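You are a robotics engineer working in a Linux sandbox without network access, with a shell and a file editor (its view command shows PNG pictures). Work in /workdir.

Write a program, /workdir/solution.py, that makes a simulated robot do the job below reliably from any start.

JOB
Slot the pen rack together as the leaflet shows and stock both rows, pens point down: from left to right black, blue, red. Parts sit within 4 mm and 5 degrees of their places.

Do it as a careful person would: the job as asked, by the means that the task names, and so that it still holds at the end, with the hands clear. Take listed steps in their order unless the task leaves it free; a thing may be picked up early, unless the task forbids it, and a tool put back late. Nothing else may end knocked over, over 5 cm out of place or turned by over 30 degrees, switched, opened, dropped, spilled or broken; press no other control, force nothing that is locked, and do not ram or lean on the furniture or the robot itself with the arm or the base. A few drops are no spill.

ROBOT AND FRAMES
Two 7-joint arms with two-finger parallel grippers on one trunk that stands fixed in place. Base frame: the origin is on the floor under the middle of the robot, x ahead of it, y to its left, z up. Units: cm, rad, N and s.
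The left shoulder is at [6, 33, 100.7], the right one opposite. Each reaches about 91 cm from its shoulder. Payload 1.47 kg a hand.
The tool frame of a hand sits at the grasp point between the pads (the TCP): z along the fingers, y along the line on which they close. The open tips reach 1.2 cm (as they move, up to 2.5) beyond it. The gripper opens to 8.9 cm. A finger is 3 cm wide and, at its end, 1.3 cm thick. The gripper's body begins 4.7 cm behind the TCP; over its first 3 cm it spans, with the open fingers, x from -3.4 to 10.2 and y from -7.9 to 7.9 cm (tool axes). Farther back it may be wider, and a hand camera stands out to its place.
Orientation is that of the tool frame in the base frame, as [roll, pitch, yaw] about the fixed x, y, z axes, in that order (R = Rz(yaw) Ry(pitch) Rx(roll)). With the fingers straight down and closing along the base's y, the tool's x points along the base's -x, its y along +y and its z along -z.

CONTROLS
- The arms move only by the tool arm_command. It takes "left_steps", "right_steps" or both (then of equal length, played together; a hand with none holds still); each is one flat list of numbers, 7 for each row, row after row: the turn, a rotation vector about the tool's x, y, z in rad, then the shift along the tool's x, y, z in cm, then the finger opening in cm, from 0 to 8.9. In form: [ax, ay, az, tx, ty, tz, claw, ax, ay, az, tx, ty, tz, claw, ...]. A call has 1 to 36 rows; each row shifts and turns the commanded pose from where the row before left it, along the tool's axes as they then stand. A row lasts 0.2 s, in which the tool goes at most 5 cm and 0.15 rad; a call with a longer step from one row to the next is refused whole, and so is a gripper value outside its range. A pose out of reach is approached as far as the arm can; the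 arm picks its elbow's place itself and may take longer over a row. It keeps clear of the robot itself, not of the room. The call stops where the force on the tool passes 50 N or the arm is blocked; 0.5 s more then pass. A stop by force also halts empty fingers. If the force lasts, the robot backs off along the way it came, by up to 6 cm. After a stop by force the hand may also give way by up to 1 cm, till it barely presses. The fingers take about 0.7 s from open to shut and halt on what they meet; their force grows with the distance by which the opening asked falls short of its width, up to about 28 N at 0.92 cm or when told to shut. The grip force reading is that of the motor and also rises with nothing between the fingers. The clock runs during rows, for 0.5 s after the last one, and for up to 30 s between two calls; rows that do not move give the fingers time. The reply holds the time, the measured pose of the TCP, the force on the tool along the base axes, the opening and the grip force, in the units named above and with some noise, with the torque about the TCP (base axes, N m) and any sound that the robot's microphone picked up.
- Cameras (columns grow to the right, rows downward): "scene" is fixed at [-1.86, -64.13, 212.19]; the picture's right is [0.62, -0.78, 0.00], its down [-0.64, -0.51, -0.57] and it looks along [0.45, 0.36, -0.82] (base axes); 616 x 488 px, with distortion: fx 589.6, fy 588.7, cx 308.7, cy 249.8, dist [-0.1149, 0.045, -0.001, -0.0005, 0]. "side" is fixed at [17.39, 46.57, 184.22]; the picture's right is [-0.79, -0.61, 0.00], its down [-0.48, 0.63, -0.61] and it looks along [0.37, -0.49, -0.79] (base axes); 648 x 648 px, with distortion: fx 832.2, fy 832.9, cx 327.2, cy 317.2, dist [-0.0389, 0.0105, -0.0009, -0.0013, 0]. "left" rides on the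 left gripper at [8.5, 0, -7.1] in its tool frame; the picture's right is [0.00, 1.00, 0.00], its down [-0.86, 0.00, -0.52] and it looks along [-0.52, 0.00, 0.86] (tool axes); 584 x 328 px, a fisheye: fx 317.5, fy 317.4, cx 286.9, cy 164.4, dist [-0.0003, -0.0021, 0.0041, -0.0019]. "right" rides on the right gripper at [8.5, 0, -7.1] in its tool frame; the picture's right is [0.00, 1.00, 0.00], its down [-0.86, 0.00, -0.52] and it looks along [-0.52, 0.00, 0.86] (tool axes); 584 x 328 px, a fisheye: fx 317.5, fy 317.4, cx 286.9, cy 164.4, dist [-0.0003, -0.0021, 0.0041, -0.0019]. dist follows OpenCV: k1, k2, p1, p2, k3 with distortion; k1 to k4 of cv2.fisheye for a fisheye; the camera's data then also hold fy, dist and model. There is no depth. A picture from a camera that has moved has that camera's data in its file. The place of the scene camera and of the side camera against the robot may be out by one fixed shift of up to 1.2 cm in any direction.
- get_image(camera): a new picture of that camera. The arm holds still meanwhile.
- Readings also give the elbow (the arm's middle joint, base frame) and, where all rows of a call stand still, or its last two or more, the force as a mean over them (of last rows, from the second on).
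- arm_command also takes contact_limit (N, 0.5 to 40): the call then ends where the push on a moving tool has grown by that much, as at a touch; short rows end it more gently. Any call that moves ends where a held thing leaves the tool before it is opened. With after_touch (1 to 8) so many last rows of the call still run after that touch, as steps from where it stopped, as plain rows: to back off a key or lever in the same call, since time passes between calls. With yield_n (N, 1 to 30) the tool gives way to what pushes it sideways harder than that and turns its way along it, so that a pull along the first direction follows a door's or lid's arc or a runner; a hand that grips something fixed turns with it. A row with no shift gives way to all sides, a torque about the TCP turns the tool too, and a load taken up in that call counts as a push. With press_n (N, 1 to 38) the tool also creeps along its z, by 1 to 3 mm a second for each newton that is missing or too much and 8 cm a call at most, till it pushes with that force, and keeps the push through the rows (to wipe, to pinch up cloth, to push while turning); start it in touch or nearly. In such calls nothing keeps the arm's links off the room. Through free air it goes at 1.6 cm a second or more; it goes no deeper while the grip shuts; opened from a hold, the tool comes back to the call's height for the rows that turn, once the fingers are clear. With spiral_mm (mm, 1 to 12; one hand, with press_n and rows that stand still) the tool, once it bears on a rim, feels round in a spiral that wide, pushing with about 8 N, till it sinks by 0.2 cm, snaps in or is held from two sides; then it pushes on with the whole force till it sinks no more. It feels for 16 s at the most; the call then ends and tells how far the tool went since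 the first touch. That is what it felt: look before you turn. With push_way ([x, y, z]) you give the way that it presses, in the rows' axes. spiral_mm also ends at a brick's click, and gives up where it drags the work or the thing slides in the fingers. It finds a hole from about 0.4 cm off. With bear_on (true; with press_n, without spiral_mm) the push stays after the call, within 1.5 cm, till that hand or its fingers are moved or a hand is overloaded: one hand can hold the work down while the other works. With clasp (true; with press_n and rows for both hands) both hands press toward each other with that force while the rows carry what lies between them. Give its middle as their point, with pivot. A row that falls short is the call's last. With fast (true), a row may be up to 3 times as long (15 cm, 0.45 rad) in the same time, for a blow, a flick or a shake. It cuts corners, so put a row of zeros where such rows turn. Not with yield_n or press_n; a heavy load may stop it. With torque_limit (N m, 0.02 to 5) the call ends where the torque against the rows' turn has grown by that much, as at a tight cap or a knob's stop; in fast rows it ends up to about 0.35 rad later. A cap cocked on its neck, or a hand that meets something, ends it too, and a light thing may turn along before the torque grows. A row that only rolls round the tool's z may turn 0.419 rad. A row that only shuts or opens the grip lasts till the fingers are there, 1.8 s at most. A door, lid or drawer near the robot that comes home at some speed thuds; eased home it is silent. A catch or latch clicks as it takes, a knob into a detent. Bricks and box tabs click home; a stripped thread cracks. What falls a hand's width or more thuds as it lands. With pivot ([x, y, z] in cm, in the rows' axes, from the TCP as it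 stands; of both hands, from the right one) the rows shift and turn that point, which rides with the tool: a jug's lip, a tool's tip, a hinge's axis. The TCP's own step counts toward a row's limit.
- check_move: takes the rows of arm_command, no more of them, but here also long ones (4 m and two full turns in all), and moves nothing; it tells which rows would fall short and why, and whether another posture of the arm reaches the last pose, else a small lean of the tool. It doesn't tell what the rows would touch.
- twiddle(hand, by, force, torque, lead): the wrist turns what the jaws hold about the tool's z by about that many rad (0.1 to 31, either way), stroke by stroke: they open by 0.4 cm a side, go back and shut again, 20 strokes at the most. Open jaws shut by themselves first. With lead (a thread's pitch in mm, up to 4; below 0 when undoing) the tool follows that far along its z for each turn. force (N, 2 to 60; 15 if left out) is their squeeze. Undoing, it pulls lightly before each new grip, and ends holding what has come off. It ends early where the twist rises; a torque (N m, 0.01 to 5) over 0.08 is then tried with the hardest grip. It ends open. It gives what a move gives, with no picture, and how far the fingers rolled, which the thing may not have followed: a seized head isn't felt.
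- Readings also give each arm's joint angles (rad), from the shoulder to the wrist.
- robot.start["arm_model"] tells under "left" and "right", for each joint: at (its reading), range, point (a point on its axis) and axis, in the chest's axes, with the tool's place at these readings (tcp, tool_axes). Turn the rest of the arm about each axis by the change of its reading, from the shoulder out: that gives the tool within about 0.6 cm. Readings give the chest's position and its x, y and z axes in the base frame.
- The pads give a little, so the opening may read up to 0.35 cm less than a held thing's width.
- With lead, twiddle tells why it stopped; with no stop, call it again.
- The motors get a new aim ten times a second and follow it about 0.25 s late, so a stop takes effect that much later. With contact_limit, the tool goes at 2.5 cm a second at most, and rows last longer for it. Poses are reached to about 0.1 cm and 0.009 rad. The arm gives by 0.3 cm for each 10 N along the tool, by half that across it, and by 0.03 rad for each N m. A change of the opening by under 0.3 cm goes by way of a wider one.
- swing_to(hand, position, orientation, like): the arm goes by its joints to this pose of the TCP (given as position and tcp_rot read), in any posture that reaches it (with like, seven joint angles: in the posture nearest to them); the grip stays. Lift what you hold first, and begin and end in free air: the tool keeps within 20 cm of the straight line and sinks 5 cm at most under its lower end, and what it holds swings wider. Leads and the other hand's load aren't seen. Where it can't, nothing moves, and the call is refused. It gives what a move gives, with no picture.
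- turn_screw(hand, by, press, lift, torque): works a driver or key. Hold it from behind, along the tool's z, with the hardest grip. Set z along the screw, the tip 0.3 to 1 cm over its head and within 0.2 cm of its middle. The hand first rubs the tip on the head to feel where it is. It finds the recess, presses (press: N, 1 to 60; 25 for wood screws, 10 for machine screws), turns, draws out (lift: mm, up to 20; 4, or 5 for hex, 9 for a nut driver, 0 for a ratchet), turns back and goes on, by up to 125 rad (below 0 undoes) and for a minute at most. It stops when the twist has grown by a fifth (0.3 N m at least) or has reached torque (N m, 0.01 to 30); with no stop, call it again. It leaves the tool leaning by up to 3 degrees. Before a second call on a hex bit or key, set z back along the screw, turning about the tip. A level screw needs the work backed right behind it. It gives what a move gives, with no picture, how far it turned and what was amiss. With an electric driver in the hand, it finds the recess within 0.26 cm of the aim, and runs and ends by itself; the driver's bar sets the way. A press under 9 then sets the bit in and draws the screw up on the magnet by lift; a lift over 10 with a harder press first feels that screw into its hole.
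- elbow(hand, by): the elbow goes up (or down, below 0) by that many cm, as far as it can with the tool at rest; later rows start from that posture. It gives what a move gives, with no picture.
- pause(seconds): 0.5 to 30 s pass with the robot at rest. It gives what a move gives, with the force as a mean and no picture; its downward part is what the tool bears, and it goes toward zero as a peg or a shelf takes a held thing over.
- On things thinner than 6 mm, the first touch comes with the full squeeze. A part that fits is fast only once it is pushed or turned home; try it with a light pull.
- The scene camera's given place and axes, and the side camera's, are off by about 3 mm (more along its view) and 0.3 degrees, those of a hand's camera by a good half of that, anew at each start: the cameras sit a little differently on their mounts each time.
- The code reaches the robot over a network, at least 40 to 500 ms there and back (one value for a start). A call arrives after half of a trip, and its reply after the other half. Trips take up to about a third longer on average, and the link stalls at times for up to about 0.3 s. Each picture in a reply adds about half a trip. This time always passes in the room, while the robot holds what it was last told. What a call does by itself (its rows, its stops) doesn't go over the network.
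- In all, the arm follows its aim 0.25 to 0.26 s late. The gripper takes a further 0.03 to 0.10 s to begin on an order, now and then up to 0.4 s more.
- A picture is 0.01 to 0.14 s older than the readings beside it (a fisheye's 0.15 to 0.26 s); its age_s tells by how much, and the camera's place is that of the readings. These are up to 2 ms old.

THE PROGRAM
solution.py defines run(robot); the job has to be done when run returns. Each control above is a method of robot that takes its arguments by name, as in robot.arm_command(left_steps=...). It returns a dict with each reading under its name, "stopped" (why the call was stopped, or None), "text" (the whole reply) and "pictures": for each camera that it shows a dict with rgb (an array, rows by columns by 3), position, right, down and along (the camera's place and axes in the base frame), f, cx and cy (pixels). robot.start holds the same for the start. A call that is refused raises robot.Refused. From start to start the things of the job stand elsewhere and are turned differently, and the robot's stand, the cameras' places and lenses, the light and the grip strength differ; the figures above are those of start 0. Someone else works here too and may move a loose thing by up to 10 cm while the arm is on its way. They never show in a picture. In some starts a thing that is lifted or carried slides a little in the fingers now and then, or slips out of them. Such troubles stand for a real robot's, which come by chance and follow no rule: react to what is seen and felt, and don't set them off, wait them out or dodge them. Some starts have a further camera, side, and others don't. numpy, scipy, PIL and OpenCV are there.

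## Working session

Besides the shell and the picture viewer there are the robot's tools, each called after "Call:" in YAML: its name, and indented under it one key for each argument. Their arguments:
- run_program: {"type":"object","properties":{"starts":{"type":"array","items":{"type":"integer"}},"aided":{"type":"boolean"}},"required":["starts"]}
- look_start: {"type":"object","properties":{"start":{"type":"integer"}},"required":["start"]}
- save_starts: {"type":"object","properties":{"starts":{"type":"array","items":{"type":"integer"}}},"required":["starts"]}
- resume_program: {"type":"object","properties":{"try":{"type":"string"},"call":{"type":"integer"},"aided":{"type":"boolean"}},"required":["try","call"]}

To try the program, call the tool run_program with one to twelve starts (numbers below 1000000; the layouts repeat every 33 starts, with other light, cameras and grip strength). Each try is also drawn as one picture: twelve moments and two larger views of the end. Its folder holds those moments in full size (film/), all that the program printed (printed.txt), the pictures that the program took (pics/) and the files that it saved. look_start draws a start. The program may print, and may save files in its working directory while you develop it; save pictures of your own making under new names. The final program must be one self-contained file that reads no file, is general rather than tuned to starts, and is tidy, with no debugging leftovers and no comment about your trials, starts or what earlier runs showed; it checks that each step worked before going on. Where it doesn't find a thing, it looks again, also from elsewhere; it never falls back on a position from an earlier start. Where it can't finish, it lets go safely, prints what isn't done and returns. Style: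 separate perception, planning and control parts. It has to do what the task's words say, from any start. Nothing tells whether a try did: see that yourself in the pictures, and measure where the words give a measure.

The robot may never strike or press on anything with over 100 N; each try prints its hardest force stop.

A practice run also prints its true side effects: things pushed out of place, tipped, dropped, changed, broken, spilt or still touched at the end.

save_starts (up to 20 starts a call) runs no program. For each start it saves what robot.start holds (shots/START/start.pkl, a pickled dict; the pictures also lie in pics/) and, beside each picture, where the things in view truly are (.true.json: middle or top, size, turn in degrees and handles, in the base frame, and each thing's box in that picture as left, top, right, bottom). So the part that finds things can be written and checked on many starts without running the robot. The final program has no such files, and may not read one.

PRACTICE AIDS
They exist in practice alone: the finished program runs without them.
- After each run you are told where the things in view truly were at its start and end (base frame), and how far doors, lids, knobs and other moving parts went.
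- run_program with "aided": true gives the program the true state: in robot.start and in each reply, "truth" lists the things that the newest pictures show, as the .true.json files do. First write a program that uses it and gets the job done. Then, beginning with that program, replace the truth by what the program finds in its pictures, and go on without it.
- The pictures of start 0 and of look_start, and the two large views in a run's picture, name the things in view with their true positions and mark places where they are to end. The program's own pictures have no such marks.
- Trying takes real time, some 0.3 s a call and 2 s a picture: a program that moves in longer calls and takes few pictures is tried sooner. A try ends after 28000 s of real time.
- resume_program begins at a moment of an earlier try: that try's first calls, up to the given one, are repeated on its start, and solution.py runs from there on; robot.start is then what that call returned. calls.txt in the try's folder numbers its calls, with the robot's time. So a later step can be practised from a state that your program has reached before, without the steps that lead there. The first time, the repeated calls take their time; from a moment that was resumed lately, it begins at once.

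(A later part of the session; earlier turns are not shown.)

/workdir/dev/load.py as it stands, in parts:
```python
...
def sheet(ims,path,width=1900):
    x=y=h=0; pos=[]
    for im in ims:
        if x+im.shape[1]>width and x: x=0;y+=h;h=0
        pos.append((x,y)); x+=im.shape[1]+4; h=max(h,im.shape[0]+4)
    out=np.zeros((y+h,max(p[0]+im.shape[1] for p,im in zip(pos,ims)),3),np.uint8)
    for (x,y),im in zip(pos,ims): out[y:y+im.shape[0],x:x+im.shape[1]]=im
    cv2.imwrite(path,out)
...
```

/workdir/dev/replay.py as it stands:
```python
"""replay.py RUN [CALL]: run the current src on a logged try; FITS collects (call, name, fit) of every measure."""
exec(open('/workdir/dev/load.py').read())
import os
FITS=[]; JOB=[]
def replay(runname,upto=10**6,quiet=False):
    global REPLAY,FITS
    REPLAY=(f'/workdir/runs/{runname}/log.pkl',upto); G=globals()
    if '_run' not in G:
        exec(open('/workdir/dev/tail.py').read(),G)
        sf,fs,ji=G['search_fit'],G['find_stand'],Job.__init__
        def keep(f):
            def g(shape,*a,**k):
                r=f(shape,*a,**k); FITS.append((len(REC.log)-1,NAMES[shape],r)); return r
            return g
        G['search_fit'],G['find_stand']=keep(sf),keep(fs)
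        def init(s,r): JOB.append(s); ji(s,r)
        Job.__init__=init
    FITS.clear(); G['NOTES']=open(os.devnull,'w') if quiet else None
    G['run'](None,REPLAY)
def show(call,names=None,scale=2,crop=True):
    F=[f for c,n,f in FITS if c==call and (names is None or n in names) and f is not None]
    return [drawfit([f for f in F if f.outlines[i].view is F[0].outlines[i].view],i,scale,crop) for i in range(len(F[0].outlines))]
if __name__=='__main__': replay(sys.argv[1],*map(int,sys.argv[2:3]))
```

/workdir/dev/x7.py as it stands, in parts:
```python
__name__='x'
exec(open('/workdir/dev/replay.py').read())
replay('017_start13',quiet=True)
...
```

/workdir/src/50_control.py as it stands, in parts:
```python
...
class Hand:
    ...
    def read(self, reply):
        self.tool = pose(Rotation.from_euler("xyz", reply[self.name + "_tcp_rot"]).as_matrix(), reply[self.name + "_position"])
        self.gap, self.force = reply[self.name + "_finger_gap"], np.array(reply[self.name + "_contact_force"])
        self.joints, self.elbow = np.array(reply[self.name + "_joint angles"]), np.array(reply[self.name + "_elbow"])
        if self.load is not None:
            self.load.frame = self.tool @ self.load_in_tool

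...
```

```bash
cd /workdir && cat dev/load.py dev/p1.py; grep -v "trim\|travel\| arm_c" runs/019_start13/notes.txt | cut -c1-230 | tail -n +20 | head -120
```

```text
import pickle,json,glob,sys,time
for f in sorted(glob.glob('/workdir/src/*.py')): exec(compile(open(f).read(),f,'exec'))
def note(*a):
    if globals().get('DEBUG'): print(*a)
def rpy(F): return np.r_[F[:3,3],Rotation.from_matrix(F[:3,:3]).as_euler('xyz',degrees=True)]
def tw(F): t=as_twist(F); return np.r_[t[:3],np.degrees(t[3:])]
np.set_printoptions(precision=2,suppress=True,linewidth=170)
SH={'left':np.array([6,33,100.7]),'right':np.array([6,-33,100.7])}
def toolof(o,h): return pose(Rotation.from_euler('xyz',o[h+'_tcp_rot']).as_matrix(),o[h+'_position'])
def layout(n):
    T={}
    for f in glob.glob(f'/workdir/shots/{n}/pics/*.true.json'):
        for t in json.load(open(f))['things']:
            if 'yaw' in t: T[(t['name'],tuple(t['centre']))]=t
    g=lambda nm:sorted([t for t in T.values() if t['name']==nm],key=lambda t:t['centre'][0])
    F=lambda t,z,a:shift(t['centre'][0],t['centre'][1],z)@spin(Z,t['yaw']+a)
    L=dict(plates=[F(t,75.45,90) for t in g('hole plate')],header=F(g('header panel')[0],74.6,90),sides=[F(t,74.6,90) for t in g('side panel')],pens=[F(t,74.6,0) for t in g('click pen')])
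    L['base']=[F(t,74,90) for t in g('pen rack base')]; L['block']=[F(t,74,90) for t in g('pen block')]
    return L,T
def xya(F): return np.r_[F[:3,3],heading(F[:3,0])]
def logviews(run):
    l=pickle.load(open(f'/workdir/runs/{run}/log.pkl','rb')); out=[];last=l[0][2]; st=last
    cams={c:Camera(p) for c,p in st['pictures'].items()}
    off={h:(toolof(st,h)@CAMERA)[:3,3]-st['pictures'][h]['position'] for h in SH}
    for i,(n,k,o) in enumerate(l):
        if 'time' in o: last=o
        if n=='get_image':
            for c,p in o['pictures'].items():
                v=View(cams[c],moved(camera_pose(p),off.get(c,0)),Boxes.joined(Body(SH[h],last[h+'_finger_gap']).boxes(toolof(last,h),np.array(last[h+'_elbow'])) for h in SH),p['rgb']); v.name=c; v.read=last; v.truth=o.get('truth'); v.call=i; out.append(v)
    return out,cams,l
def drawfit(fits,vi=0,scale=3,crop=True):
    v=fits[0].outlines[vi].view
    im=cv2.resize(np.clip(v.image[...,::-1],0,255).astype(np.uint8),None,fx=scale,fy=scale,interpolation=cv2.INTER_CUBIC); U=[]
    for f in fits:
        o=f.outlines[vi]; u=v.project(apply(f.frame,o.points)); U.append(u)
        for a,ok,m in zip(u,o.found,f.misses[vi]):
            cv2.circle(im,tuple(((a+.5)*scale-.5).round().astype(int)),1,(0,255,0) if ok and abs(m)<.9 else (0,0,255),-1)
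    U=np.vstack(U)
    if crop and len(U):
        a=np.maximum((U.min(0)-12)*scale,0).astype(int); b=((U.max(0)+12)*scale).astype(int); im=im[a[1]:b[1],a[0]:b[0]]
    return im
def sheet(ims,path,width=1900):
    x=y=h=0; pos=[]
    for im in ims:
        if x+im.shape[1]>width and x: x=0;y+=h;h=0
        pos.append((x,y)); x+=im.shape[1]+4; h=max(h,im.shape[0]+4)
    out=np.zeros((y+h,max(p[0]+im.shape[1] for p,im in zip(pos,ims)),3),np.uint8)
    for (x,y),im in zip(pos,ims): out[y:y+im.shape[0],x:x+im.shape[1]]=im
    cv2.imwrite(path,out)
def flatten(v,F,x0,x1,z0,z1,y,res=0.02,ax='xz'):
    a,b=np.meshgrid(np.arange(x0,x1,res),np.arange(z1,z0,-res)); c=0*a+y
    P=np.stack({'xz':[a,c,b],'yz':[c,a,b],'yx':[b,a,c]}[ax],-1)
    im=np.ascontiguousarray(np.clip(v.colours(v.project(apply(F,P)))[...,::-1],0,255).astype(np.uint8))
    for x in np.arange(np.ceil(x0),x1):
        cv2.putText(im,f'{x:.0f}',(int((x-x0)/res),12),0,.4,(0,255,255))
        for z in np.arange(np.ceil(z0),z1): cv2.circle(im,(int((x-x0)/res),int((z1-z)/res)),1,(0,255,255),-1)
    for z in np.arange(np.ceil(z0),z1): cv2.putText(im,f'{z:.0f}',(0,int((z1-z)/res)),0,.4,(0,255,255))
    return im
"""Offline: ratings of all transfers in all layouts."""
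exec(open('/workdir/dev/load.py').read())
B=pickle.load(open('/workdir/v/bases.pkl','rb'))
class H:
    def __init__(s,n): s.name=n; s.shoulder=SH[n]; s.side=1 if n=='left' else -1
def scene_of(n):
    L,T=layout(n); S=Scene()
    b=L['base'][0] if L['base'] else shift(61+5*round((B[n][0][0,3]-61)/5),2+5*round((B[n][0][1,3]-2)/5),74)
    S.stands[BASE]=S.add(BASE,b)
    hd=L['header']; ho=S.stands[HOLDER]=S.add(HOLDER,hd@shift(-4.85,0,-.6))
    S.add(HEADER,ho.frame@HOLDER_SLOTS[2]@spin(Y,3),ho)
    for s,a in zip(HOLDER_SLOTS,(90,-90)): S.add(SIDE,ho.frame@s@spin(Z,a),ho)
    P=np.array([p[:3,3] for p in L['pens']]); c=P.mean(0)
    if L['block']: bl=L['block'][0]
    else: bl=min((shift(c[0],c[1],74)@spin(Z,a) for a in range(-89,90)),key=lambda F:sum(np.linalg.norm(np.array([(F@h)[:3,3] for h in BLOCK_HOLES])-p,axis=1).min() for p in P))
    bk=S.stands[PEN_BLOCK]=S.add(PEN_BLOCK,bl)
    for h,c in zip(BLOCK_HOLES,'red black blue blue red black'.split()): S.add(PEN,bl@h,bk).colour=c
    for p in L['plates']: S.add(PLATE,p)
    S.add(LEAFLET,B[n][1])
    return S
def one(n):
    J=Job.__new__(Job); J.hands=H('left'),H('right'); S=J.scene=scene_of(n); t=time.process_time(); out=f'{n:2d} '
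    for seat in [SEATS[1],SEATS[0]]+SEATS[2:]:
        parts=[p for p in S.loose(seat.shape) if p.colour==seat.colour]; home=S.base.frame@seat.frame
        tr=J.best_transfer(parts,[home],seat.clear+1.2); g=rpy(tr.grasp.tool); r=''
        if tr.rating>-9:
            body=Body(tr.hand.shoulder,tr.grasp.width,tr.part.shape.boxes.placed(inverse(tr.grasp.tool)))
            try: r=len(plan_route(body,moved(tr.tool,tr.rise*Z),moved(tr.goal@tr.grasp.tool,(seat.clear+1.2)*Z),Boxes.joined([FURNITURE,S.boxes(tr.part)])))
            except Trouble: r='X'
        out+=f' {tr.hand.name[0]}{tr.rating:4.1f}/{r}'+(f'({g[0]:.0f},{g[2]:.0f})' if seat.shape is SIDE else '')+(' |' if seat.name[:5] in('right','back ','heade') else '')
        tr.part.frame,tr.part.seat,tr.part.carrier=tr.goal,seat,S.base
    return out+f' cpu {time.process_time()-t:.0f}'
if __name__=='__main__':
    import multiprocessing as mp
    with mp.get_context('fork').Pool(2) as P:
        for s in P.imap(one,[int(a) for a in sys.argv[1:]] or range(33)): print(s,flush=True)
[59 102s] stand base (array([61.01, -2.88, 74.2 ,  0.18,  0.02, -0.07]), array([269, 289, 211, 246]), array([292, 308, 226, 274]), np.float64(0.92))
[59 102s] stand panel holder (array([ 60.89,  23.04,  74.05,  -0.2 ,  -0.02, -14.52]), array([56, 27, 30, 22]), array([117,  59,  67,  63]), np.float64(0.43))
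[59 102s] TROUBLE the panel holder is not to be seen
[71 115s] stand base (array([61.02, -2.87, 74.17,  0.16,  0.05, -0.08]), array([269, 280, 221, 194]), array([294, 302, 230, 210]), np.float64(0.93))
[71 115s] stand panel holder (array([ 60.94,  23.05,  74.07,  -0.2 ,  -0.01, -14.5 ]), array([59, 21, 35, 40]), array([119,  67,  67,  59]), np.float64(0.49))
[71 115s] stand pen block (array([ 63.13, -21.02,  74.03,   0.04,  -0.04,   1.46]), array([85, 71, 65, 10]), array([99, 83, 77, 36]), np.float64(0.77))
[71 115s] plate [76.1  -6.89 75.56  0.07 -0.04  2.24] [183 196 203 198] [192 203 204 202] 0.97
[71 115s] plate [82.32 -6.65 75.54  0.06  0.02  2.21] [138 137 157 143] [145 145 157 145] 0.96
[71 115s] slot side panel [56.7  24.05 74.67 -0.92  0.09 75.26] [73  5 37 11] [85  7 52 16] 0.76
[71 115s] slot side panel [  61.03   23.06   74.7     0.61   -0.15 -104.25] [40 34 59 23] [41 41 88 33] 0.75
[71 115s] slot header [ 65.39  22.08  74.68  -0.22   3.03 -14.52] [75 58 52 50] [81 61 52 54] 0.93
[71 115s] pen red [ 60.48 -16.97  74.65   0.05   0.67   1.46] [53 52 16  0] [80 68 16  0] 0.72
[71 115s] pen black [ 60.47 -21.    74.81   0.82   3.72   1.49] [24 19  6  4] [52 30 16  6] 0.49
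[71 115s] pen blue [ 60.6  -25.2   74.55   0.47   1.08   1.47] [ 8 10 15 19] [13 13 18 28] 0.68
[71 115s] pen blue [ 65.43 -16.77  74.7    0.04  -0.25   1.46] [64 60 12  3] [80 80 16  8] 0.74
[71 115s] pen red [ 65.19 -20.68  74.65   1.4    1.48   1.48] [24 23  9 18] [35 45 16 28] 0.57
[71 115s] pen black [ 65.31 -25.16  74.61   0.25   1.53   1.47] [20 24 11 15] [20 31 16 16] 0.8
[79 148s] measure panel holder [ 60.89  23.05  73.98  -0.06   0.01 -14.4 ] d [-0.04 -0.02 -0.09  0.14  0.02  0.1 ] [58 21 15 13 62 28] [119  67  67  58  83  36] 0.45
[79 148s] slot side panel [56.55 24.15 74.6  -0.08  0.05 75.54] [ 71   5  32  11 129 112] [ 82   7  52  16 147 135] 0.81
[79 148s] slot side panel [  60.91   23.01   74.6     0.11    0.04 -104.4 ] [ 39  34  42  24 113 126] [ 41  41  88  35 155 153] 0.73
[79 148s] slot header [ 65.28  21.89  74.66   0.     3.22 -14.52] [ 77  59  52  51  88 144] [ 80  60  53  55  90 149] 0.96
[87 167s] measure pen block [ 63.14 -21.09  74.     0.02  -0.12   1.55] d [ 0.01 -0.07 -0.03 -0.03 -0.07  0.09] [88 71 65 10 33 21] [100  84  83  36  90  31] 0.67
[87 167s] pen red [ 60.66 -16.97  74.67   0.15  -0.01   1.55] [53 51 15  0 18 53] [80 68 16  0 80 80] 0.58
[87 167s] pen black [ 60.79 -21.26  74.58   0.02   0.06   1.55] [18 10 12  1 51 38] [49 27 16  9 73 80] 0.5
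[87 167s] pen blue [ 60.81 -25.3   74.64   0.36   0.4    1.55] [13  7 11 22 46 38] [23 17 22 32 77 61] 0.58
[87 167s] pen blue [ 65.42 -16.9   74.64  -0.16  -0.04   1.55] [65 60 12  0 45 60] [80 80 16  9 80 80] 0.69
[87 167s] pen red [ 65.53 -21.14  74.62  -0.12   0.13   1.55] [21 25  8 22 39 44] [43 50 16 41 80 80] 0.5
[87 167s] pen black [ 65.66 -25.3   74.6    0.22   0.09   1.55] [11 19  9  5 46 59] [21 28 16 16 80 80] 0.61
[87 167s] later [82.32 -6.65 75.54  0.06  0.02  2.21] 1.28
[87 167s] later [76.1  -6.89 75.56  0.07 -0.04  2.24] 1.08
[87 167s] pick side panel left 1.18 [  2.2   0.    9.3 180.  -10.    0. ] 0.5
[92 178s] measure panel holder [ 60.88  23.    73.99  -0.01   0.01 -14.34] d [ 0.   -0.04  0.01  0.05 -0.    0.06] [49] [60] 0.75
[92 178s] measure side panel [56.52 24.14 74.58 -0.05  0.22 75.73] d [ 0.03  0.03 -0.03  0.03  0.22  0.13] [128] [146] 0.85
[95 182s] measure panel holder [ 60.91  23.    73.99  -0.03  -0.02 -14.47] d [ 0.02  0.01 -0.   -0.02 -0.02 -0.13] [50 68] [54 83] 0.83
[95 182s] measure side panel [56.54 24.1  74.62 -0.06  0.17 75.52] d [-0.05 -0.01  0.05  0.02 -0.07 -0.08] [125  98] [146 103] 0.88
[97 186s] at [-0.09 -0.02 -0.11  0.1   0.2   0.29]
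[98 187s] gripped 0.53 [ 0.3 -0.4  0.3] [-0.04  0.03 -0.09  0.1   0.2   0.29]
[100 189s] measure side panel [56.59 24.06 78.07  0.03  0.2  75.35] d [-0.02  0.02  0.05 -0.05 -0.03 -0.06] [70] [89] 0.74
[106 202s] measure base [60.96 -2.99 74.01 -0.18 -0.02 -0.01] d [-0.06 -0.12 -0.15 -0.34 -0.07  0.07] [197 124] [220 147] 0.86
[106 202s] measure side panel [60.97 -9.4  77.53  0.17  0.21 -0.01] d [ 0.06 -0.04 -0.15 -0.1   0.04  0.1 ] [69 91] [ 87 152] 0.66
[106 202s] depths [-1.47 -1.53]
[110 210s] peck 0 0 [-0.54  0.03 -0.68 -0.51  0.03  0.23] [-0.4 -0.7 -0.3]
[112 210s] measure base [60.93 -3.   73.99 -0.08 -0.   -0.03] d [-0.03 -0.02 -0.02  0.1   0.02 -0.02] [211 102] [244 116] 0.86
[112 210s] measure side panel [60.56 -9.67 76.   -0.06  3.07  0.53] d [ 0.02  0.07 -0.23 -0.05  0.98 -0.57] [65 48] [84 83] 0.66
[112 210s] depths [ 0.35 -0.34]
[114 212s] peck 1 0 [-0.11 -0.03 -0.4  -0.1  -0.08  0.25] [-0.5 -0.7 -1.2]
[116 212s] measure base [60.95 -2.97 73.95 -0.06  0.01 -0.01] d [ 0.02  0.03 -0.04  0.02  0.01  0.02] [217  99] [251 113] 0.86
[116 212s] measure side panel [60.94 -9.66 75.98 -0.23  2.32  0.55] d [ 0.05 -0.02 -0.07  0.05  0.58 -0.33] [64 49] [84 82] 0.66
[116 212s] depths [ 0.24 -0.28]
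[118 217s] peck 0 1 [-0.29 -0.03 -0.24 -0.27 -0.05  0.58] [ 0.2 -1.8 -0.5]
[120 217s] measure base [60.94 -2.97 73.97 -0.05  0.06 -0.04] d [-0.01 -0.    0.02  0.02  0.05 -0.03] [220 101] [252 113] 0.87
[120 217s] measure side panel [60.41 -9.59 75.67  0.05  4.75 -0.27] d [-0.16 -0.01  0.5  -0.01 -1.11  0.34] [70 37] [85 69] 0.67
[120 217s] depths [ 0.84 -0.22]
[122 222s] peck 1 1 [ 0.1  -0.03 -0.47  0.1  -0.04 -0.5 ] [ 0. -1.  0.]
[124 222s] measure base [60.94 -2.98 73.95 -0.08  0.04  0.07] d [ 0.   -0.01 -0.02 -0.03 -0.02  0.12] [176 106] [201 125] 0.85
[124 222s] measure side panel [60.96 -9.59 75.89  0.16  0.54 -0.1 ] d [ 0.07 -0.01 -0.37  0.08 -0.6   0.14] [61 66] [ 82 113] 0.64
[124 222s] depths [0.12 0.01]
[126 227s] peck 0 2 [-0.42  0.03 -0.26 -0.4   0.04  0.58] [ 0.5 -2.5 -0.1]
[128 227s] measure base [60.95 -2.96 73.96 -0.07 -0.   -0.01] d [ 0.01  0.02  0.02  0.01 -0.05 -0.08] [209 104] [243 116] 0.86
[128 227s] measure side panel [60.81 -9.64 75.91 -0.55  2.09  0.42] d [ 0.02  0.03  0.13 -0.16  1.67 -0.41] [69 43] [89 82] 0.64
[128 227s] depths [ 0.3  -0.18]
[130 232s] peck 0 3 [-0.29 -0.04 -0.44 -0.26 -0.03  0.39] [ 0.5 -2.5 -2. ]
[132 232s] measure base [60.93 -2.95 73.99 -0.    0.02 -0.02] d [-0.02  0.01  0.03  0.06  0.02 -0.01] [217 101] [251 113] 0.86
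[132 232s] measure side panel [60.45 -9.56 75.71 -0.05  4.67 -0.22] d [-0.12 -0.01  0.27  0.17 -0.98  0.2 ] [70 34] [83 75] 0.64
[132 232s] depths [ 0.8  -0.25]
[134 238s] peck 1 2 [ 0.02 -0.06 -0.52  0.02 -0.09 -0.56] [ 0.7 -0.4 -0.6]
[139 250s] measure base [60.94 -2.97 73.99  0.01  0.08 -0.08] d [ 0.01 -0.02  0.    0.01  0.07 -0.06] [178 221] [205 264] 0.84
[139 250s] measure side panel [60.83 -9.55 75.54 -0.2   0.94 -0.16] d [ 0.08 -0.04 -0.01 -0.05 -0.97  0.03] [68 49] [85 81] 0.68
[139 250s] depths [0.54 0.35]
[141 255s] peck 1 3 [ 0.01 -0.   -0.53  0.01 -0.08 -0.48] [-1.2 -0.2 -1.2]
[143 255s] measure base [60.95 -2.96 73.99 -0.01  0.08 -0.27] d [ 0.01  0.01  0.   -0.02 -0.01 -0.19] [181 227] [203 265] 0.86
[143 255s] measure side panel [60.91 -9.62 75.49  0.07  0.34  0.05] d [-0.03  0.04 -0.02  0.18 -0.04  0.24] [76 45] [83 81] 0.72
[143 255s] depths [0.53 0.47]
[145 259s] home 3.0 [ 0.    0.05 -0.02  0.01  0.21  0.3 ] [ 1.  -1.   0.4]
[147 259s] measure base [60.92 -2.94 74.    0.01  0.04 -0.22] d [-0.03  0.02  0.01  0.01 -0.04  0.05] [162 227] [194 274] 0.82
[147 259s] measure side panel [60.99 -9.52 74.64 -0.07 -0.17 -0.02] d [ 0.02 -0.01 -0.08 -0.08  0.45  0.04] [50 42] [79 72] 0.59
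[147 259s] depths [1.34 1.39]
[152 264s] measure base [60.95 -2.95 73.99  0.02  0.01 -0.31] d [ 0.04 -0.01 -0.01  0.02 -0.03 -0.09] [227 239] [261 275] 0.86
[152 264s] measure side panel [61.02 -9.5  74.53  0.12 -0.53 -0.12] d [-0.    0.04 -0.09  0.17 -0.33 -0.01] [90 61] [103 106] 0.71
[152 264s] SEATED right side panel [ 0.1   0.06 -0.06] [ 0.1  -0.54  0.19]
[152 264s] pick side panel left 0.47 [  3.2   0.   11.6 180.    0.    0. ] 0.5
[155 274s] swung [-0.24 -0.39 -0.01  2.01 -0.    1.51 -0.25]
[158 278s] measure panel holder [ 60.89  22.99  73.97   0.05  -0.02 -14.47] d [-0.02 -0.01 -0.02  0.08 -0.01  0.01] [71] [81] 0.83
[158 278s] measure side panel [  60.87   22.98   74.57   -0.02    0.25 -104.64] d [-0.01 -0.03 -0.01 -0.16  0.11 -0.17] [99] [142] 0.67
[161 282s] measure panel holder [ 60.86  23.    73.95   0.    -0.07 -14.47] d [-0.03  0.   -0.02 -0.05 -0.05  0.  ] [72 52] [82 56] 0.87
[161 282s] measure side panel [  60.86   22.98   74.56   -0.01    0.2  -104.51] d [ 0.01  0.02  0.01 -0.04 -0.01  0.13] [ 98 106] [142 110] 0.79
[163 286s] at [ 0.07  0.09  0.03 -0.08 -0.09 -0.  ]
[164 288s] gripped 0.53 [0.  0.  0.4] [ 0.06  0.09  0.01 -0.08 -0.2  -0.  ]
[166 290s] measure side panel [  60.77   23.07   78.21    0.14   -0.19 -104.72] d [-0.12  0.01 -0.1   0.24  0.28  0.21] [84] [91] 0.88
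[172 298s] measure base [60.98 -2.94 74.01  0.36 -0.01 -0.27] d [ 0.03  0.01  0.02  0.34 -0.02  0.04] [217 231] [242 268] 0.87
[172 298s] measure side panel [61.11  3.97 77.23  0.16 -0.2  -0.5 ] d [-0.06 -0.01 -0.18  0.02  0.12  0.17] [ 66 102] [ 84 135] 0.75
[172 298s] depths [-1.2  -1.16]
[176 306s] peck 0 0 [-0.37  0.03 -0.48 -0.34  0.    0.38] [-0.5  0.9 -0.7]
[178 306s] measure base [60.95 -2.92 74.01  0.27 -0.07 -0.34] d [-0.03  0.02  0.01 -0.09 -0.05 -0.06] [211 191] [239 244] 0.82
[178 306s] measure side panel [60.75  3.62 75.92  0.36  3.9   0.34] d [ 0.11 -0.    0.08 -0.11 -0.09 -0.44] [72 72] [ 81 113] 0.72
[178 306s] depths [ 0.58 -0.32]
[180 311s] peck 1 0 [ 0.04 -0.02 -0.57  0.04  0.   -0.58] [ 0.1  0.1 -0.7]
[182 311s] measure base [60.95 -2.93 74.01  0.26 -0.11 -0.3 ] d [ 0.01 -0.01 -0.01 -0.01 -0.04  0.04] [207 190] [239 253] 0.8
[182 311s] measure side panel [61.07  3.65 75.47  0.26 -0.14 -0.31] d [ 0.04 -0.01 -0.   -0.09  0.03 -0.16] [73 66] [81 97] 0.76
[182 311s] depths [0.57 0.57]
[184 314s] home 3.0 [ 0.   -0.04  0.1  -0.   -0.03 -0.01] [ 0.1  0.4 -0.5]
[186 314s] measure base [60.95 -2.93 74.02  0.23 -0.08 -0.34] d [-0.   -0.    0.01 -0.03  0.03 -0.04] [203 199] [229 257] 0.82
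[186 314s] measure side panel [60.97  3.63 74.73  0.14 -0.13 -0.47] d [-0.02  0.    0.01 -0.12 -0.01  0.16] [71 66] [79 94] 0.77
[186 314s] depths [1.31 1.32]
[191 319s] measure base [60.95 -2.91 74.01  0.22 -0.11 -0.28] d [-0.    0.02 -0.   -0.02 -0.02  0.06] [249 196] [289 257] 0.81
[191 319s] measure side panel [60.96  3.66 74.74 -2.23 -0.32 -0.15] d [-0.    0.01  0.02 -2.35 -0.18  0.26] [103  86] [148 143] 0.64
[191 319s] SEATED left side panel [-0.02 -0.04  0.11] [-2.44 -0.22  0.13]
[191 319s] pick hole plate right 1.27 [  0.04   0.     2.37 180.   -27.5    0.  ] 5.74
[194 325s] swung [-0.28 -0.38  0.02  2.01  0.01  1.51 -0.26]
[199 333s] measure hole plate [82.3  -6.71 75.53 -0.03 -0.02  2.02] d [-0.02 -0.05 -0.01 -0.09 -0.04 -0.19] [201] [201] 0.98
[202 335s] measure hole plate [82.3  -6.71 75.51  0.06 -0.02  2.06] d [-0.   -0.   -0.01  0.09 -0.    0.04] [201  57] [201  93] 0.86
[206 342s] at [ 0.06  0.1   0.01  0.18  0.1  -0.08]
[207 343s] gripped 5.74 [ 0.3 -0.2  1.7] [ 0.04  0.06 -0.01  0.07  0.1  -0.08]
[209 345s] measure hole plate [82.39 -6.84 77.85  0.01  0.08  2.05] d [-0.1   0.07  0.04  0.02 -0.1   0.07] [75] [103] 0.69
[215 355s] measure base [60.93 -3.01 73.93  0.1  -0.03 -0.48] d [-0.01 -0.1  -0.08 -0.11  0.07 -0.2 ] [114 139] [134 193] 0.76
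[215 355s] measure side panel [60.96  3.59 74.51 -2.18 -0.13 -0.48] d [-0.01  0.04 -0.14  0.16  0.13 -0.13] [55 74] [ 95 137] 0.54
[215 355s] measure side panel [60.91 -9.66 74.53 -0.15 -0.25 -0.6 ] d [-0.07 -0.11  0.06 -0.36  0.32 -0.31] [73 71] [95 88] 0.77
[215 355s] measure hole plate [57.06 -2.85 82.31 -0.29 -0.96 -0.33] d [-0.01 -0.    0.04 -0.16  0.93 -0.26] [82 85] [100 125] 0.73
[215 355s] depths [-1.15 -1.2 ]
[219 362s] peck 0 0 [ 0.06 -0.1  -0.54  0.06  0.18  0.28] [-0.3 -0.3 -0.6]
```

```bash
cd /workdir && grep -n "TROUBLE" runs/019_start13/notes.txt | cut -c1-150; grep -B6 "TROUBLE" runs/019_start13/notes.txt | grep -v "trim\|travel\| arm_c" | cut -c1-200 | sed -n 1,60p
cat > dev/x8.py <<'E'
__name__='x'
exec(open('/workdir/dev/replay.py').read())
replay('019_start13',quiet=True)
pickle.dump([(c,n) for c,n,f in FITS],open('/tmp/fits.pkl','wb'))
ims=show(59,['panel holder'],scale=3)
sheet(ims,'v/x8.png')
E
OMP_NUM_THREADS=1 python3 dev/x8.py | tail -3
```

```text
34:[47 91s] TROUBLE the panel holder is not where it was
41:[59 102s] TROUBLE the panel holder is not to be seen
355:[307 470s] TROUBLE the base is not where it was
379:[335 527s] TROUBLE the base is not where it was
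440:[379 599s] TROUBLE the side panel is not where it was
538:[441 689s] TROUBLE the side panel is not where it was
552:[462 730s] TROUBLE the side panel is not where it was
697:[547 863s] TROUBLE the side panel is not where it was
731:[578 919s] TROUBLE the side panel is not where it was
746:[599 958s] TROUBLE the side panel is not where it was
796:[638 1024s] TROUBLE the side panel is not where it was
875:[691 1101s] TROUBLE the side panel is not where it was
[38 75s] calib [60.97 -3.   74.01  0.07 -0.08 -0.12] [340 350 307 302 265 294] [357 365 318 337 314 306] [array([-0.05,  0.12, -0.04, -0.13,  0.09, -0.04]), array([ 0.16,  0.12, -0.19, -0.03, -0.46,  
[41 80s] swung [-0.23 -0.39 -0.02  2.01 -0.01  1.51 -0.24]
[47 91s] measure panel holder [ 60.88  23.04  74.01  -0.1    0.01 -14.37] d [-0.03 -0.04  0.07 -0.19  0.02  0.18] [70 22 15 11 30 26] [117  58  67  59  45  62] 0.42
[47 91s] TROUBLE the panel holder is not where it was
[59 102s] stand base (array([61.01, -2.88, 74.2 ,  0.18,  0.02, -0.07]), array([269, 289, 211, 246]), array([292, 308, 226, 274]), np.float64(0.92))
[59 102s] stand panel holder (array([ 60.89,  23.04,  74.05,  -0.2 ,  -0.02, -14.52]), array([56, 27, 30, 22]), array([117,  59,  67,  63]), np.float64(0.43))
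[59 102s] TROUBLE the panel holder is not to be seen
--
[298 458s] at [ 0.33 -0.02  0.1  -0.07 -0.11 -0.25]
[299 459s] gripped 0.53 [ 0.4 -0.6  0.2] [ 0.31 -0.02  0.1  -0.18 -0.11 -0.25]
[301 461s] measure header [ 65.25  21.98  77.6    0.47  -0.08 -14.23] d [-0.    0.    0.02  0.04  0.47  0.11] [29] [34] 0.74
[307 470s] measure base [60.97 -2.97 74.02  0.04 -0.   -0.43] d [ 0.03 -0.01  0.05 -0.    0.07  0.12] [16 36] [28 87] 0.43
[307 470s] TROUBLE the base is not where it was
--
[333 527s] peck 0 0 [-0.09 -0.02 -0.44 -0.07 -0.03  0.45] [-0.3 -0.2 -1.6]
[335 527s] measure base [60.95 -2.97 74.02  0.08 -0.   -0.41] d [-0.   -0.01 -0.03  0.    0.   -0.08] [26 35] [ 33 109] 0.41
[335 527s] TROUBLE the base is not where it was
--
[377 599s] peck 1 2 [-0.    0.06 -0.39 -0.03 -0.03  0.24] [-0.3 -1.2 -0.5]
[379 599s] measure base [60.88 -2.95 73.99  0.03  0.07 -0.34] d [ 0.   -0.   -0.    0.01  0.   -0.02] [ 9 91] [ 22 117] 0.69
[379 599s] measure side panel [60.94  3.59 74.53 -4.86  0.47 -0.29] d [-0.02 -0.04 -0.01 -0.83 -0.04 -0.18] [ 0 46] [ 0 71] 0.61
[379 599s] measure side panel [61.15 -8.99 74.51 -0.43  0.21  3.07] d [ 0.    0.03 -0.03 -0.29  0.07  0.5 ] [13 27] [30 60] 0.42
[379 599s] TROUBLE the side panel is not where it was
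--
[439 689s] peck 1 7 [-0.13  0.09 -0.36 -0.09  0.08  0.12] [-1.7 -1.7  0.5]
[441 689s] measure base [61.04 -2.85 74.02  0.11 -0.02  0.26] d [ 0.02 -0.02 -0.   -0.03 -0.03 -0.06] [ 24 162] [ 39 230] 0.68
[441 689s] measure side panel [61.24  3.4  74.47 -6.2  -0.07 -0.77] d [ 0.04 -0.    0.   -0.05  0.01  0.08] [ 0 51] [ 0 73] 0.65
[441 689s] measure side panel [61.4  -9.86 74.69 -5.65  0.18  1.23] d [-0.02  0.02 -0.    0.03  0.08  0.1 ] [10 37] [39 61] 0.45
[441 689s] TROUBLE the side panel is not where it was
--
[454 707s] stand pen block (array([ 63.14, -21.01,  74.04,  -0.05,  -0.04,   1.37]), array([65, 40, 64,  6]), array([83, 56, 70, 21]), np.float64(0.74))
[462 730s] measure base [60.98 -2.88 74.04  0.05  0.03  0.17] d [-0.06 -0.2  -0.05  0.08 -0.05 -0.27] [ 8 54] [ 20 108] 0.47
[462 730s] measure side panel [61.05  3.65 74.54 -2.71  0.23  0.3 ] d [-0.14  0.28  0.09  3.55  0.16  1.18] [ 0 54] [  0 119] 0.44
[462 730s] TROUBLE the side panel is not where it was
--
[543 856s] peck 0 13 [-0.02 -0.17  0.14 -0.05 -0.87  1.03] [-0.6 -0.6 -0.1]
[547 863s] measure base [60.99 -2.85 74.04  0.15 -0.04  0.52] d [-0.02 -0.    0.05  0.13 -0.    0.26] [ 12 106] [ 24 131] 0.74
[547 863s] measure side panel [60.97  3.86 74.56  4.31  0.07  1.03] d [0.03 0.   0.02 3.79 0.03 0.23] [ 0 48] [ 0 71] 0.63
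[547 863s] measure side panel [61.2  -9.59 74.26  0.81  0.7  -1.27] d [ 0.12 -0.13 -0.09  5.16  0.23 -1.33] [15 28] [40 75] 0.36
[547 863s] TROUBLE the side panel is not where it was
--
[576 919s] peck 0 1 [-0.02  0.21  0.16 -0.12 -0.04  0.99] [-1.5  0.6  0.1]
[578 919s] measure base [60.97 -2.82 74.01  0.02  0.05  0.38] d [-0.   -0.   -0.   -0.01 -0.01 -0.03] [17 95] [ 34 140] 0.63
[578 919s] measure side panel [61.09  3.92 74.52  3.5   0.33  0.68] d [ 0.02 -0.01  0.    0.06  0.02  0.12] [ 0 55] [ 0 93] 0.56
[578 919s] measure side panel [61.02 -9.4  74.43  0.21  0.13 -1.69] d [-0.05  0.01  0.04  0.26 -0.08  0.38] [17 34] [40 82] 0.4
[578 919s] TROUBLE the side panel is not where it was
--
[599 958s] measure base [60.92 -2.85 73.97 -0.03  0.07  0.32] d [-0.13 -0.15 -0.13 -0.01  0.07 -0.24] [10 92] [ 16 143] 0.62
[599 958s] measure side panel [60.94  3.82 74.5   2.81  0.46  0.34] d [-0.1  -0.07  0.02 -0.63  0.09 -0.29] [ 0 68] [  0 100] 0.65
[599 958s] measure side panel [61.25 -9.36 74.33  3.31  0.1   0.43] d [ 0.24  0.08 -0.03  3.4  -0.06  2.56] [ 2 46] [36 72] 0.42
[599 958s] TROUBLE the side panel is not where it was
--
[636 1024s] home 3.0 [-0.02 -0.14  0.03 -0.11  0.08 -0.02] [0.5 0.6 0.6]
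[638 1024s] measure base [60.94 -2.82 74.03 -0.01  0.04  0.48] d [ 0.03  0.12  0.01 -0.02  0.06  0.09] [22 72] [42 94] 0.67
[638 1024s] measure side panel [61.44  4.02 74.6   2.67  0.88  1.39] d [ 0.55  0.12 -0.01 -0.2   0.1   0.87] [ 0 36] [ 2 55] 0.58
[638 1024s] measure side panel [61.35 -9.24 74.21  1.85  0.39  0.21] d [-0.2   0.02 -0.04 -0.82 -0.04  0.76] [10 19] [35 34] 0.39
[638 1024s] TROUBLE the side panel is not where it was
--
[687 1096s] peck 0 6 [-0.06 -0.11  2.27  0.01  0.9   3.1 ] [-0.3 -0.2 -0.3]
[691 1101s] measure base [61.04 -2.87 74.02  0.12 -0.08  0.46] d [ 0.04 -0.19  0.05  0.09 -0.12 -0.74] [ 16 129] [ 33 224] 0.55
Trouble: the side panel is not where it was. Looking again.
Trouble: the side panel is not where it was. Looking again.
Trouble: the side panel is not where it was. Looking again.
```

View /workdir/v/x8.png

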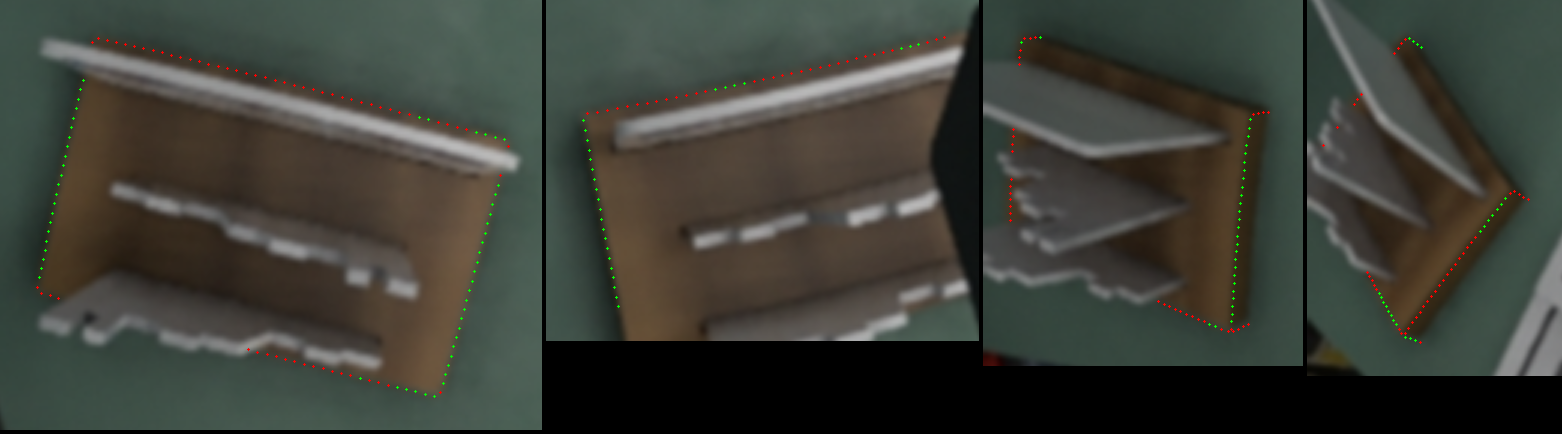

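```bash
cd /workdir && sed -n 340,445p runs/019_start13/notes.txt | grep -v "trim\| arm_c" | cut -c1-210
```

```text
[290 449s] r travel 1 [  40.8   -41.65  111.32 -179.91   -0.29    0.  ] q [-0.3  -0.4   0.04  2.01  0.02  1.52 -0.26]
[292 452s] l travel 1 [  62.91   21.9    93.36 -169.71    7.1   118.32] q [-0.09  0.47  0.26  1.52  0.1   1.23  2.17]
[293 452s] measure panel holder [ 60.89  23.01  74.    -0.01   0.   -14.45] d [ 0.03  0.01  0.06 -0.01  0.07  0.02] [47] [50] 0.85
[293 452s] measure header [ 65.25  21.88  74.66   0.09   3.25 -14.39] d [-0.03  0.02 -0.02  0.03  0.03  0.18] [98] [108] 0.87
[295 454s] l travel 2 [ 65.42  22.1   88.79 179.91  20.11  75.86] q [-0.23  0.6   0.38  1.51  0.15  1.12  1.35]
[296 454s] measure panel holder [ 60.89  23.    73.98   0.06  -0.01 -14.43] d [-0.01 -0.01 -0.02  0.07 -0.01  0.02] [47 56] [50 56] 0.93
[296 454s] measure header [ 65.23  21.88  74.66   0.09   3.33 -14.41] d [-0.01  0.01  0.02 -0.07  0.09 -0.05] [99 72] [109 100] 0.8
[298 458s] at [ 0.33 -0.02  0.1  -0.07 -0.11 -0.25]
[299 459s] gripped 0.53 [ 0.4 -0.6  0.2] [ 0.31 -0.02  0.1  -0.18 -0.11 -0.25]
[301 461s] measure header [ 65.25  21.98  77.6    0.47  -0.08 -14.23] d [-0.    0.    0.02  0.04  0.47  0.11] [29] [34] 0.74
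[303 466s] l travel 2 [ 65.98  -2.47  99.06 179.85  20.57  89.5 ] q [0.2  0.74 0.41 1.04 0.04 1.23 2.04]
[306 470s] r travel 2 [ 57.04   3.73  90.39 118.49 -27.33  52.31] q [-1.31 -0.98  1.96  1.89 -0.47  0.55  0.77]
[307 470s] measure base [60.97 -2.97 74.02  0.04 -0.   -0.43] d [ 0.03 -0.01  0.05 -0.    0.07  0.12] [16 36] [28 87] 0.43
[307 470s] TROUBLE the base is not where it was
[309 477s] l travel 3 [  62.86   21.31  112.39 -179.68  -24.81    0.11] q [-0.1   0.03  0.34  1.71 -0.14  0.99  0.3 ]
[312 479s] l travel 1 [  65.23   32.46  113.27 -179.79  -47.9   -25.21] q [-0.14 -0.09  0.07  1.99  0.71  0.59 -0.98]
[315 482s] r travel 1 [  62.54  -19.95  109.15 -179.91  -24.92   -0.23] q [-1.57 -0.1   1.78  1.81 -0.    0.89  0.24]
[318 484s] r travel 1 [ 67.17 -32.71 109.08 179.79 -48.07  24.81] q [-1.56  0.55  1.65  2.04 -0.4   0.39 -0.24]
[319 484s] stand base (array([61.  , -2.79, 74.08,  0.05, -0.01, -0.3 ]), array([ 77, 114,  74, 103]), array([117, 165,  83, 117]), np.float64(0.76))
[319 484s] stand panel holder (array([ 60.96,  23.1 ,  74.16,  -0.06,   0.01, -14.63]), array([77, 41, 68, 47]), array([103,  41, 105,  62]), np.float64(0.74))
[319 484s] stand pen block (array([ 63.14, -20.93,  74.03,  -0.06,  -0.02,   1.46]), array([61, 49, 57, 14]), array([91, 70, 67, 26]), np.float64(0.7))
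[321 498s] r travel 1 [  40.8   -42.13  110.95 -179.91   -0.11   -0.11] q [-2.32  0.61  2.39  2.   -0.4   1.62  0.15]
[322 502s] swung [-0.26 -0.38  0.01  2.01  0.    1.51 -0.26]
[324 507s] l travel 2 [  66.18   -2.1    98.88 -179.79   20.28   90.18] q [0.26 0.73 0.31 1.03 0.12 1.24 2.01]
[327 512s] r travel 2 [ 57.47   2.68  89.68 113.27  -9.91  53.86] q [ 0.3   0.83  0.87  1.69 -1.74  1.68  0.89]
[328 512s] measure base [60.95 -2.97 74.04  0.07 -0.01 -0.33] d [-0.05 -0.18 -0.04  0.03  0.01 -0.03] [11 36] [17 82] 0.45
[328 512s] measure side panel [60.96  3.67 74.64  0.84  0.45 -0.39] d [ 0.07 -0.06  0.04  0.23  0.19 -0.54] [ 0 61] [  0 119] 0.49
[328 512s] measure side panel [60.92 -9.54 74.59  0.93 -0.14  0.14] d [-0.05 -0.03 -0.05  0.18 -0.09  0.05] [21 24] [47 47] 0.45
[328 512s] measure header [66.32 -2.54 87.82  0.03 -0.61  0.1 ] d [-0.22 -0.05  0.04 -0.67 -0.26  0.18] [35 71] [ 36 116] 0.68
[328 512s] depths [-2.99 -2.98]
[333 527s] peck 0 0 [-0.09 -0.02 -0.44 -0.07 -0.03  0.45] [-0.3 -0.2 -1.6]
[335 527s] measure base [60.95 -2.97 74.02  0.08 -0.   -0.41] d [-0.   -0.01 -0.03  0.    0.   -0.08] [26 35] [ 33 109] 0.41
[335 527s] TROUBLE the base is not where it was
[338 536s] l travel 3 [  62.24   20.07  113.7  -179.79  -24.81    0.  ] q [ 0.03  0.02  0.24  1.68 -0.14  1.03  0.32]
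[341 538s] l travel 1 [  67.61   31.22  112.55 -179.68  -47.67  -25.1 ] q [-0.07 -0.01  0.03  1.93  0.68  0.56 -0.94]
[344 542s] r travel 1 [  63.04  -20.7   108.79 -179.91  -24.92    0.  ] q [-1.09  0.55  1.67  1.76 -0.84  1.13  0.73]
[347 544s] r travel 1 [ 66.12 -33.52 108.2  179.68 -48.01  25.32] q [-1.5   1.01  1.78  2.01 -1.11  0.68  0.17]
[348 544s] stand base (array([61.  , -2.8 , 74.08, -0.03,  0.03, -0.43]), array([ 65,  92,  79, 115]), array([ 97, 128,  94, 137]), np.float64(0.76))
[348 544s] stand panel holder (array([ 60.94,  23.08,  74.11,  -0.02,  -0.06, -14.7 ]), array([83, 34, 95, 38]), array([107,  34, 105,  60]), np.float64(0.8))
[348 544s] stand pen block (array([ 63.13, -21.05,  74.04,  -0.02,  -0.02,   1.48]), array([63, 37, 37, 23]), array([94, 66, 71, 34]), np.float64(0.59))
[350 557s] r travel 1 [  41.11  -41.71  110.83 -179.91   -0.29    0.11] q [-1.98  0.82  2.28  1.97 -0.6   1.74  0.37]
[351 560s] swung [-0.26 -0.38  0.01  2.01  0.    1.51 -0.25]
[353 565s] l travel 2 [  66.2    -2.15   99.48 -179.22   20.11   89.67] q [0.34 0.75 0.17 0.96 0.22 1.3  1.97]
[356 570s] r travel 1 [ 56.22 -10.9   97.35 172.29 -43.89  88.52] q [ 0.27  0.09 -0.07  2.1   0.99  0.88 -1.93]
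[357 570s] measure base [60.87 -2.98 74.    0.03  0.09 -0.3 ] d [-0.12 -0.18 -0.09  0.06  0.06  0.13] [ 5 98] [ 19 115] 0.74
[357 570s] measure side panel [60.89  3.63 74.56  0.02  0.48 -0.06] d [ 0.01 -0.03 -0.03 -0.77 -0.06  0.3 ] [ 0 70] [ 0 93] 0.71
[357 570s] measure side panel [61.19 -9.53 74.52  0.39  0.1  -0.07] d [ 0.34  0.02 -0.03 -0.49  0.13 -0.25] [ 9 40] [32 52] 0.55
[357 570s] measure header [66.11 -2.54 88.37 -0.4   0.37 -0.8 ] d [ 0.14  0.03 -0.02  0.36 -0.6   0.02] [ 33 105] [ 34 113] 0.91
[357 570s] depths [-3.56 -3.66]
[361 581s] peck 0 0 [-0.16  0.08  0.23 -0.15  0.12  1.07] [-0.5  0.   1.1]
[363 581s] measure base [60.88 -2.94 74.    0.01  0.08 -0.28] d [ 0.01  0.04 -0.   -0.02 -0.02  0.02] [ 8 98] [ 27 116] 0.72
[363 581s] measure side panel [60.9   3.68 74.56 -0.59  0.54 -0.09] d [ 0.    0.01 -0.   -0.6   0.07 -0.06] [ 0 49] [ 0 67] 0.68
[363 581s] measure side panel [61.22 -9.45 74.53  0.01  0.13  0.24] d [ 0.02  0.04  0.   -0.37  0.05  0.29] [ 9 42] [28 58] 0.56
[363 581s] measure header [65.94 -2.86 85.43 -3.4   0.35  1.16] d [-0.02  0.03 -0.02  0.31  0.2  -0.24] [ 33 104] [ 34 114] 0.9
[363 581s] depths [-0.29 -1.07]
[365 588s] peck 0 1 [-0.01  0.08 -0.47 -0.03  0.1   0.41] [-0.7  0.4 -1.1]
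[367 588s] measure base [60.88 -2.93 73.99  0.01  0.07 -0.33] d [-0.    0.01 -0.01 -0.   -0.   -0.06] [ 8 98] [ 33 113] 0.7
[367 588s] measure side panel [60.96  3.73 74.56 -0.8   0.63 -0.11] d [ 0.06  0.05  0.01 -0.2   0.1   0.05] [ 0 49] [ 0 71] 0.64
[367 588s] measure side panel [61.18 -9.31 74.52  0.09  0.1   1.16] d [-0.03  0.13  0.    0.08 -0.02  0.98] [10 46] [29 63] 0.58
[367 588s] measure header [66.14 -2.76 84.69 -3.83  0.06  1.02] d [-0.01  0.    0.04 -0.03  0.03 -0.01] [32 99] [ 34 111] 0.87
[367 588s] depths [ 0.5  -0.38]
[369 591s] peck 1 0 [-0.11  0.16 -0.49 -0.12  0.06  0.25] [ 0.6 -0.5 -0.5]
[371 591s] measure base [60.89 -2.94 73.98  0.03  0.08 -0.23] d [ 0.01 -0.01 -0.    0.03  0.01  0.1 ] [16 94] [ 36 114] 0.71
[371 591s] measure side panel [60.92  3.64 74.55 -3.22  0.57 -0.18] d [-0.04 -0.08 -0.01 -2.45 -0.07 -0.18] [ 0 44] [ 0 70] 0.59
[371 591s] measure side panel [61.15 -9.14 74.52 -0.32  0.1   2.12] d [-0.05  0.19  0.   -0.44 -0.02  0.86] [16 30] [33 59] 0.47
[371 591s] measure header [66.08 -2.52 84.66 -3.14  0.23  0.52] d [ 0.01  0.01 -0.04 -0.04  0.11  0.02] [ 30 103] [ 34 110] 0.89
[371 591s] depths [ 0.42 -0.28]
[373 595s] peck 1 1 [ 0.02  0.12 -0.38  0.01  0.02  0.29] [-0.6 -0.8  0.6]
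[375 595s] measure base [60.88 -2.95 74.    0.02  0.07 -0.32] d [-0.01 -0.01  0.01 -0.01 -0.01 -0.09] [12 93] [ 30 114] 0.7
[375 595s] measure side panel [60.95  3.64 74.54 -4.03  0.52 -0.09] d [ 0.03  0.   -0.02 -0.79 -0.04  0.18] [ 0 43] [ 0 71] 0.57
[375 595s] measure side panel [61.15 -9.02 74.54 -0.15  0.13  2.6 ] d [0.02 0.13 0.02 0.18 0.05 0.56] [18 32] [29 61] 0.53
[375 595s] measure header [66.1  -2.3  84.68 -3.11 -0.02  0.48] d [ 0.   -0.02  0.01  0.15 -0.14  0.03] [ 34 101] [ 34 110] 0.91
[375 595s] depths [ 0.39 -0.27]
[377 599s] peck 1 2 [-0.    0.06 -0.39 -0.03 -0.03  0.24] [-0.3 -1.2 -0.5]
[379 599s] measure base [60.88 -2.95 73.99  0.03  0.07 -0.34] d [ 0.   -0.   -0.    0.01  0.   -0.02] [ 9 91] [ 22 117] 0.69
[379 599s] measure side panel [60.94  3.59 74.53 -4.86  0.47 -0.29] d [-0.02 -0.04 -0.01 -0.83 -0.04 -0.18] [ 0 46] [ 0 71] 0.61
[379 599s] measure side panel [61.15 -8.99 74.51 -0.43  0.21  3.07] d [ 0.    0.03 -0.03 -0.29  0.07  0.5 ] [13 27] [30 60] 0.42
[379 599s] TROUBLE the side panel is not where it was
[382 608s] l travel 2 [  59.94   19.79  113.8  -179.28  -25.1    -0.17] q [ 0.12 -0.06  0.16  1.77 -0.14  1.02  0.33]
[385 610s] l travel 1 [  67.5    31.32  111.7  -178.99  -47.67  -25.73] q [ 0.07 -0.01 -0.11  1.95  0.7   0.54 -0.96]
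[388 614s] r travel 1 [  62.32  -18.9   109.31 -179.91  -24.81   -0.29] q [ 0.22  0.03  0.06  1.8  -0.15  0.9   0.36]
[391 616s] r travel 1 [ 66.73 -31.61 108.63 179.79 -48.01  25.21] q [ 0.13 -0.02 -0.16  2.03  0.8   0.48 -1.07]
```

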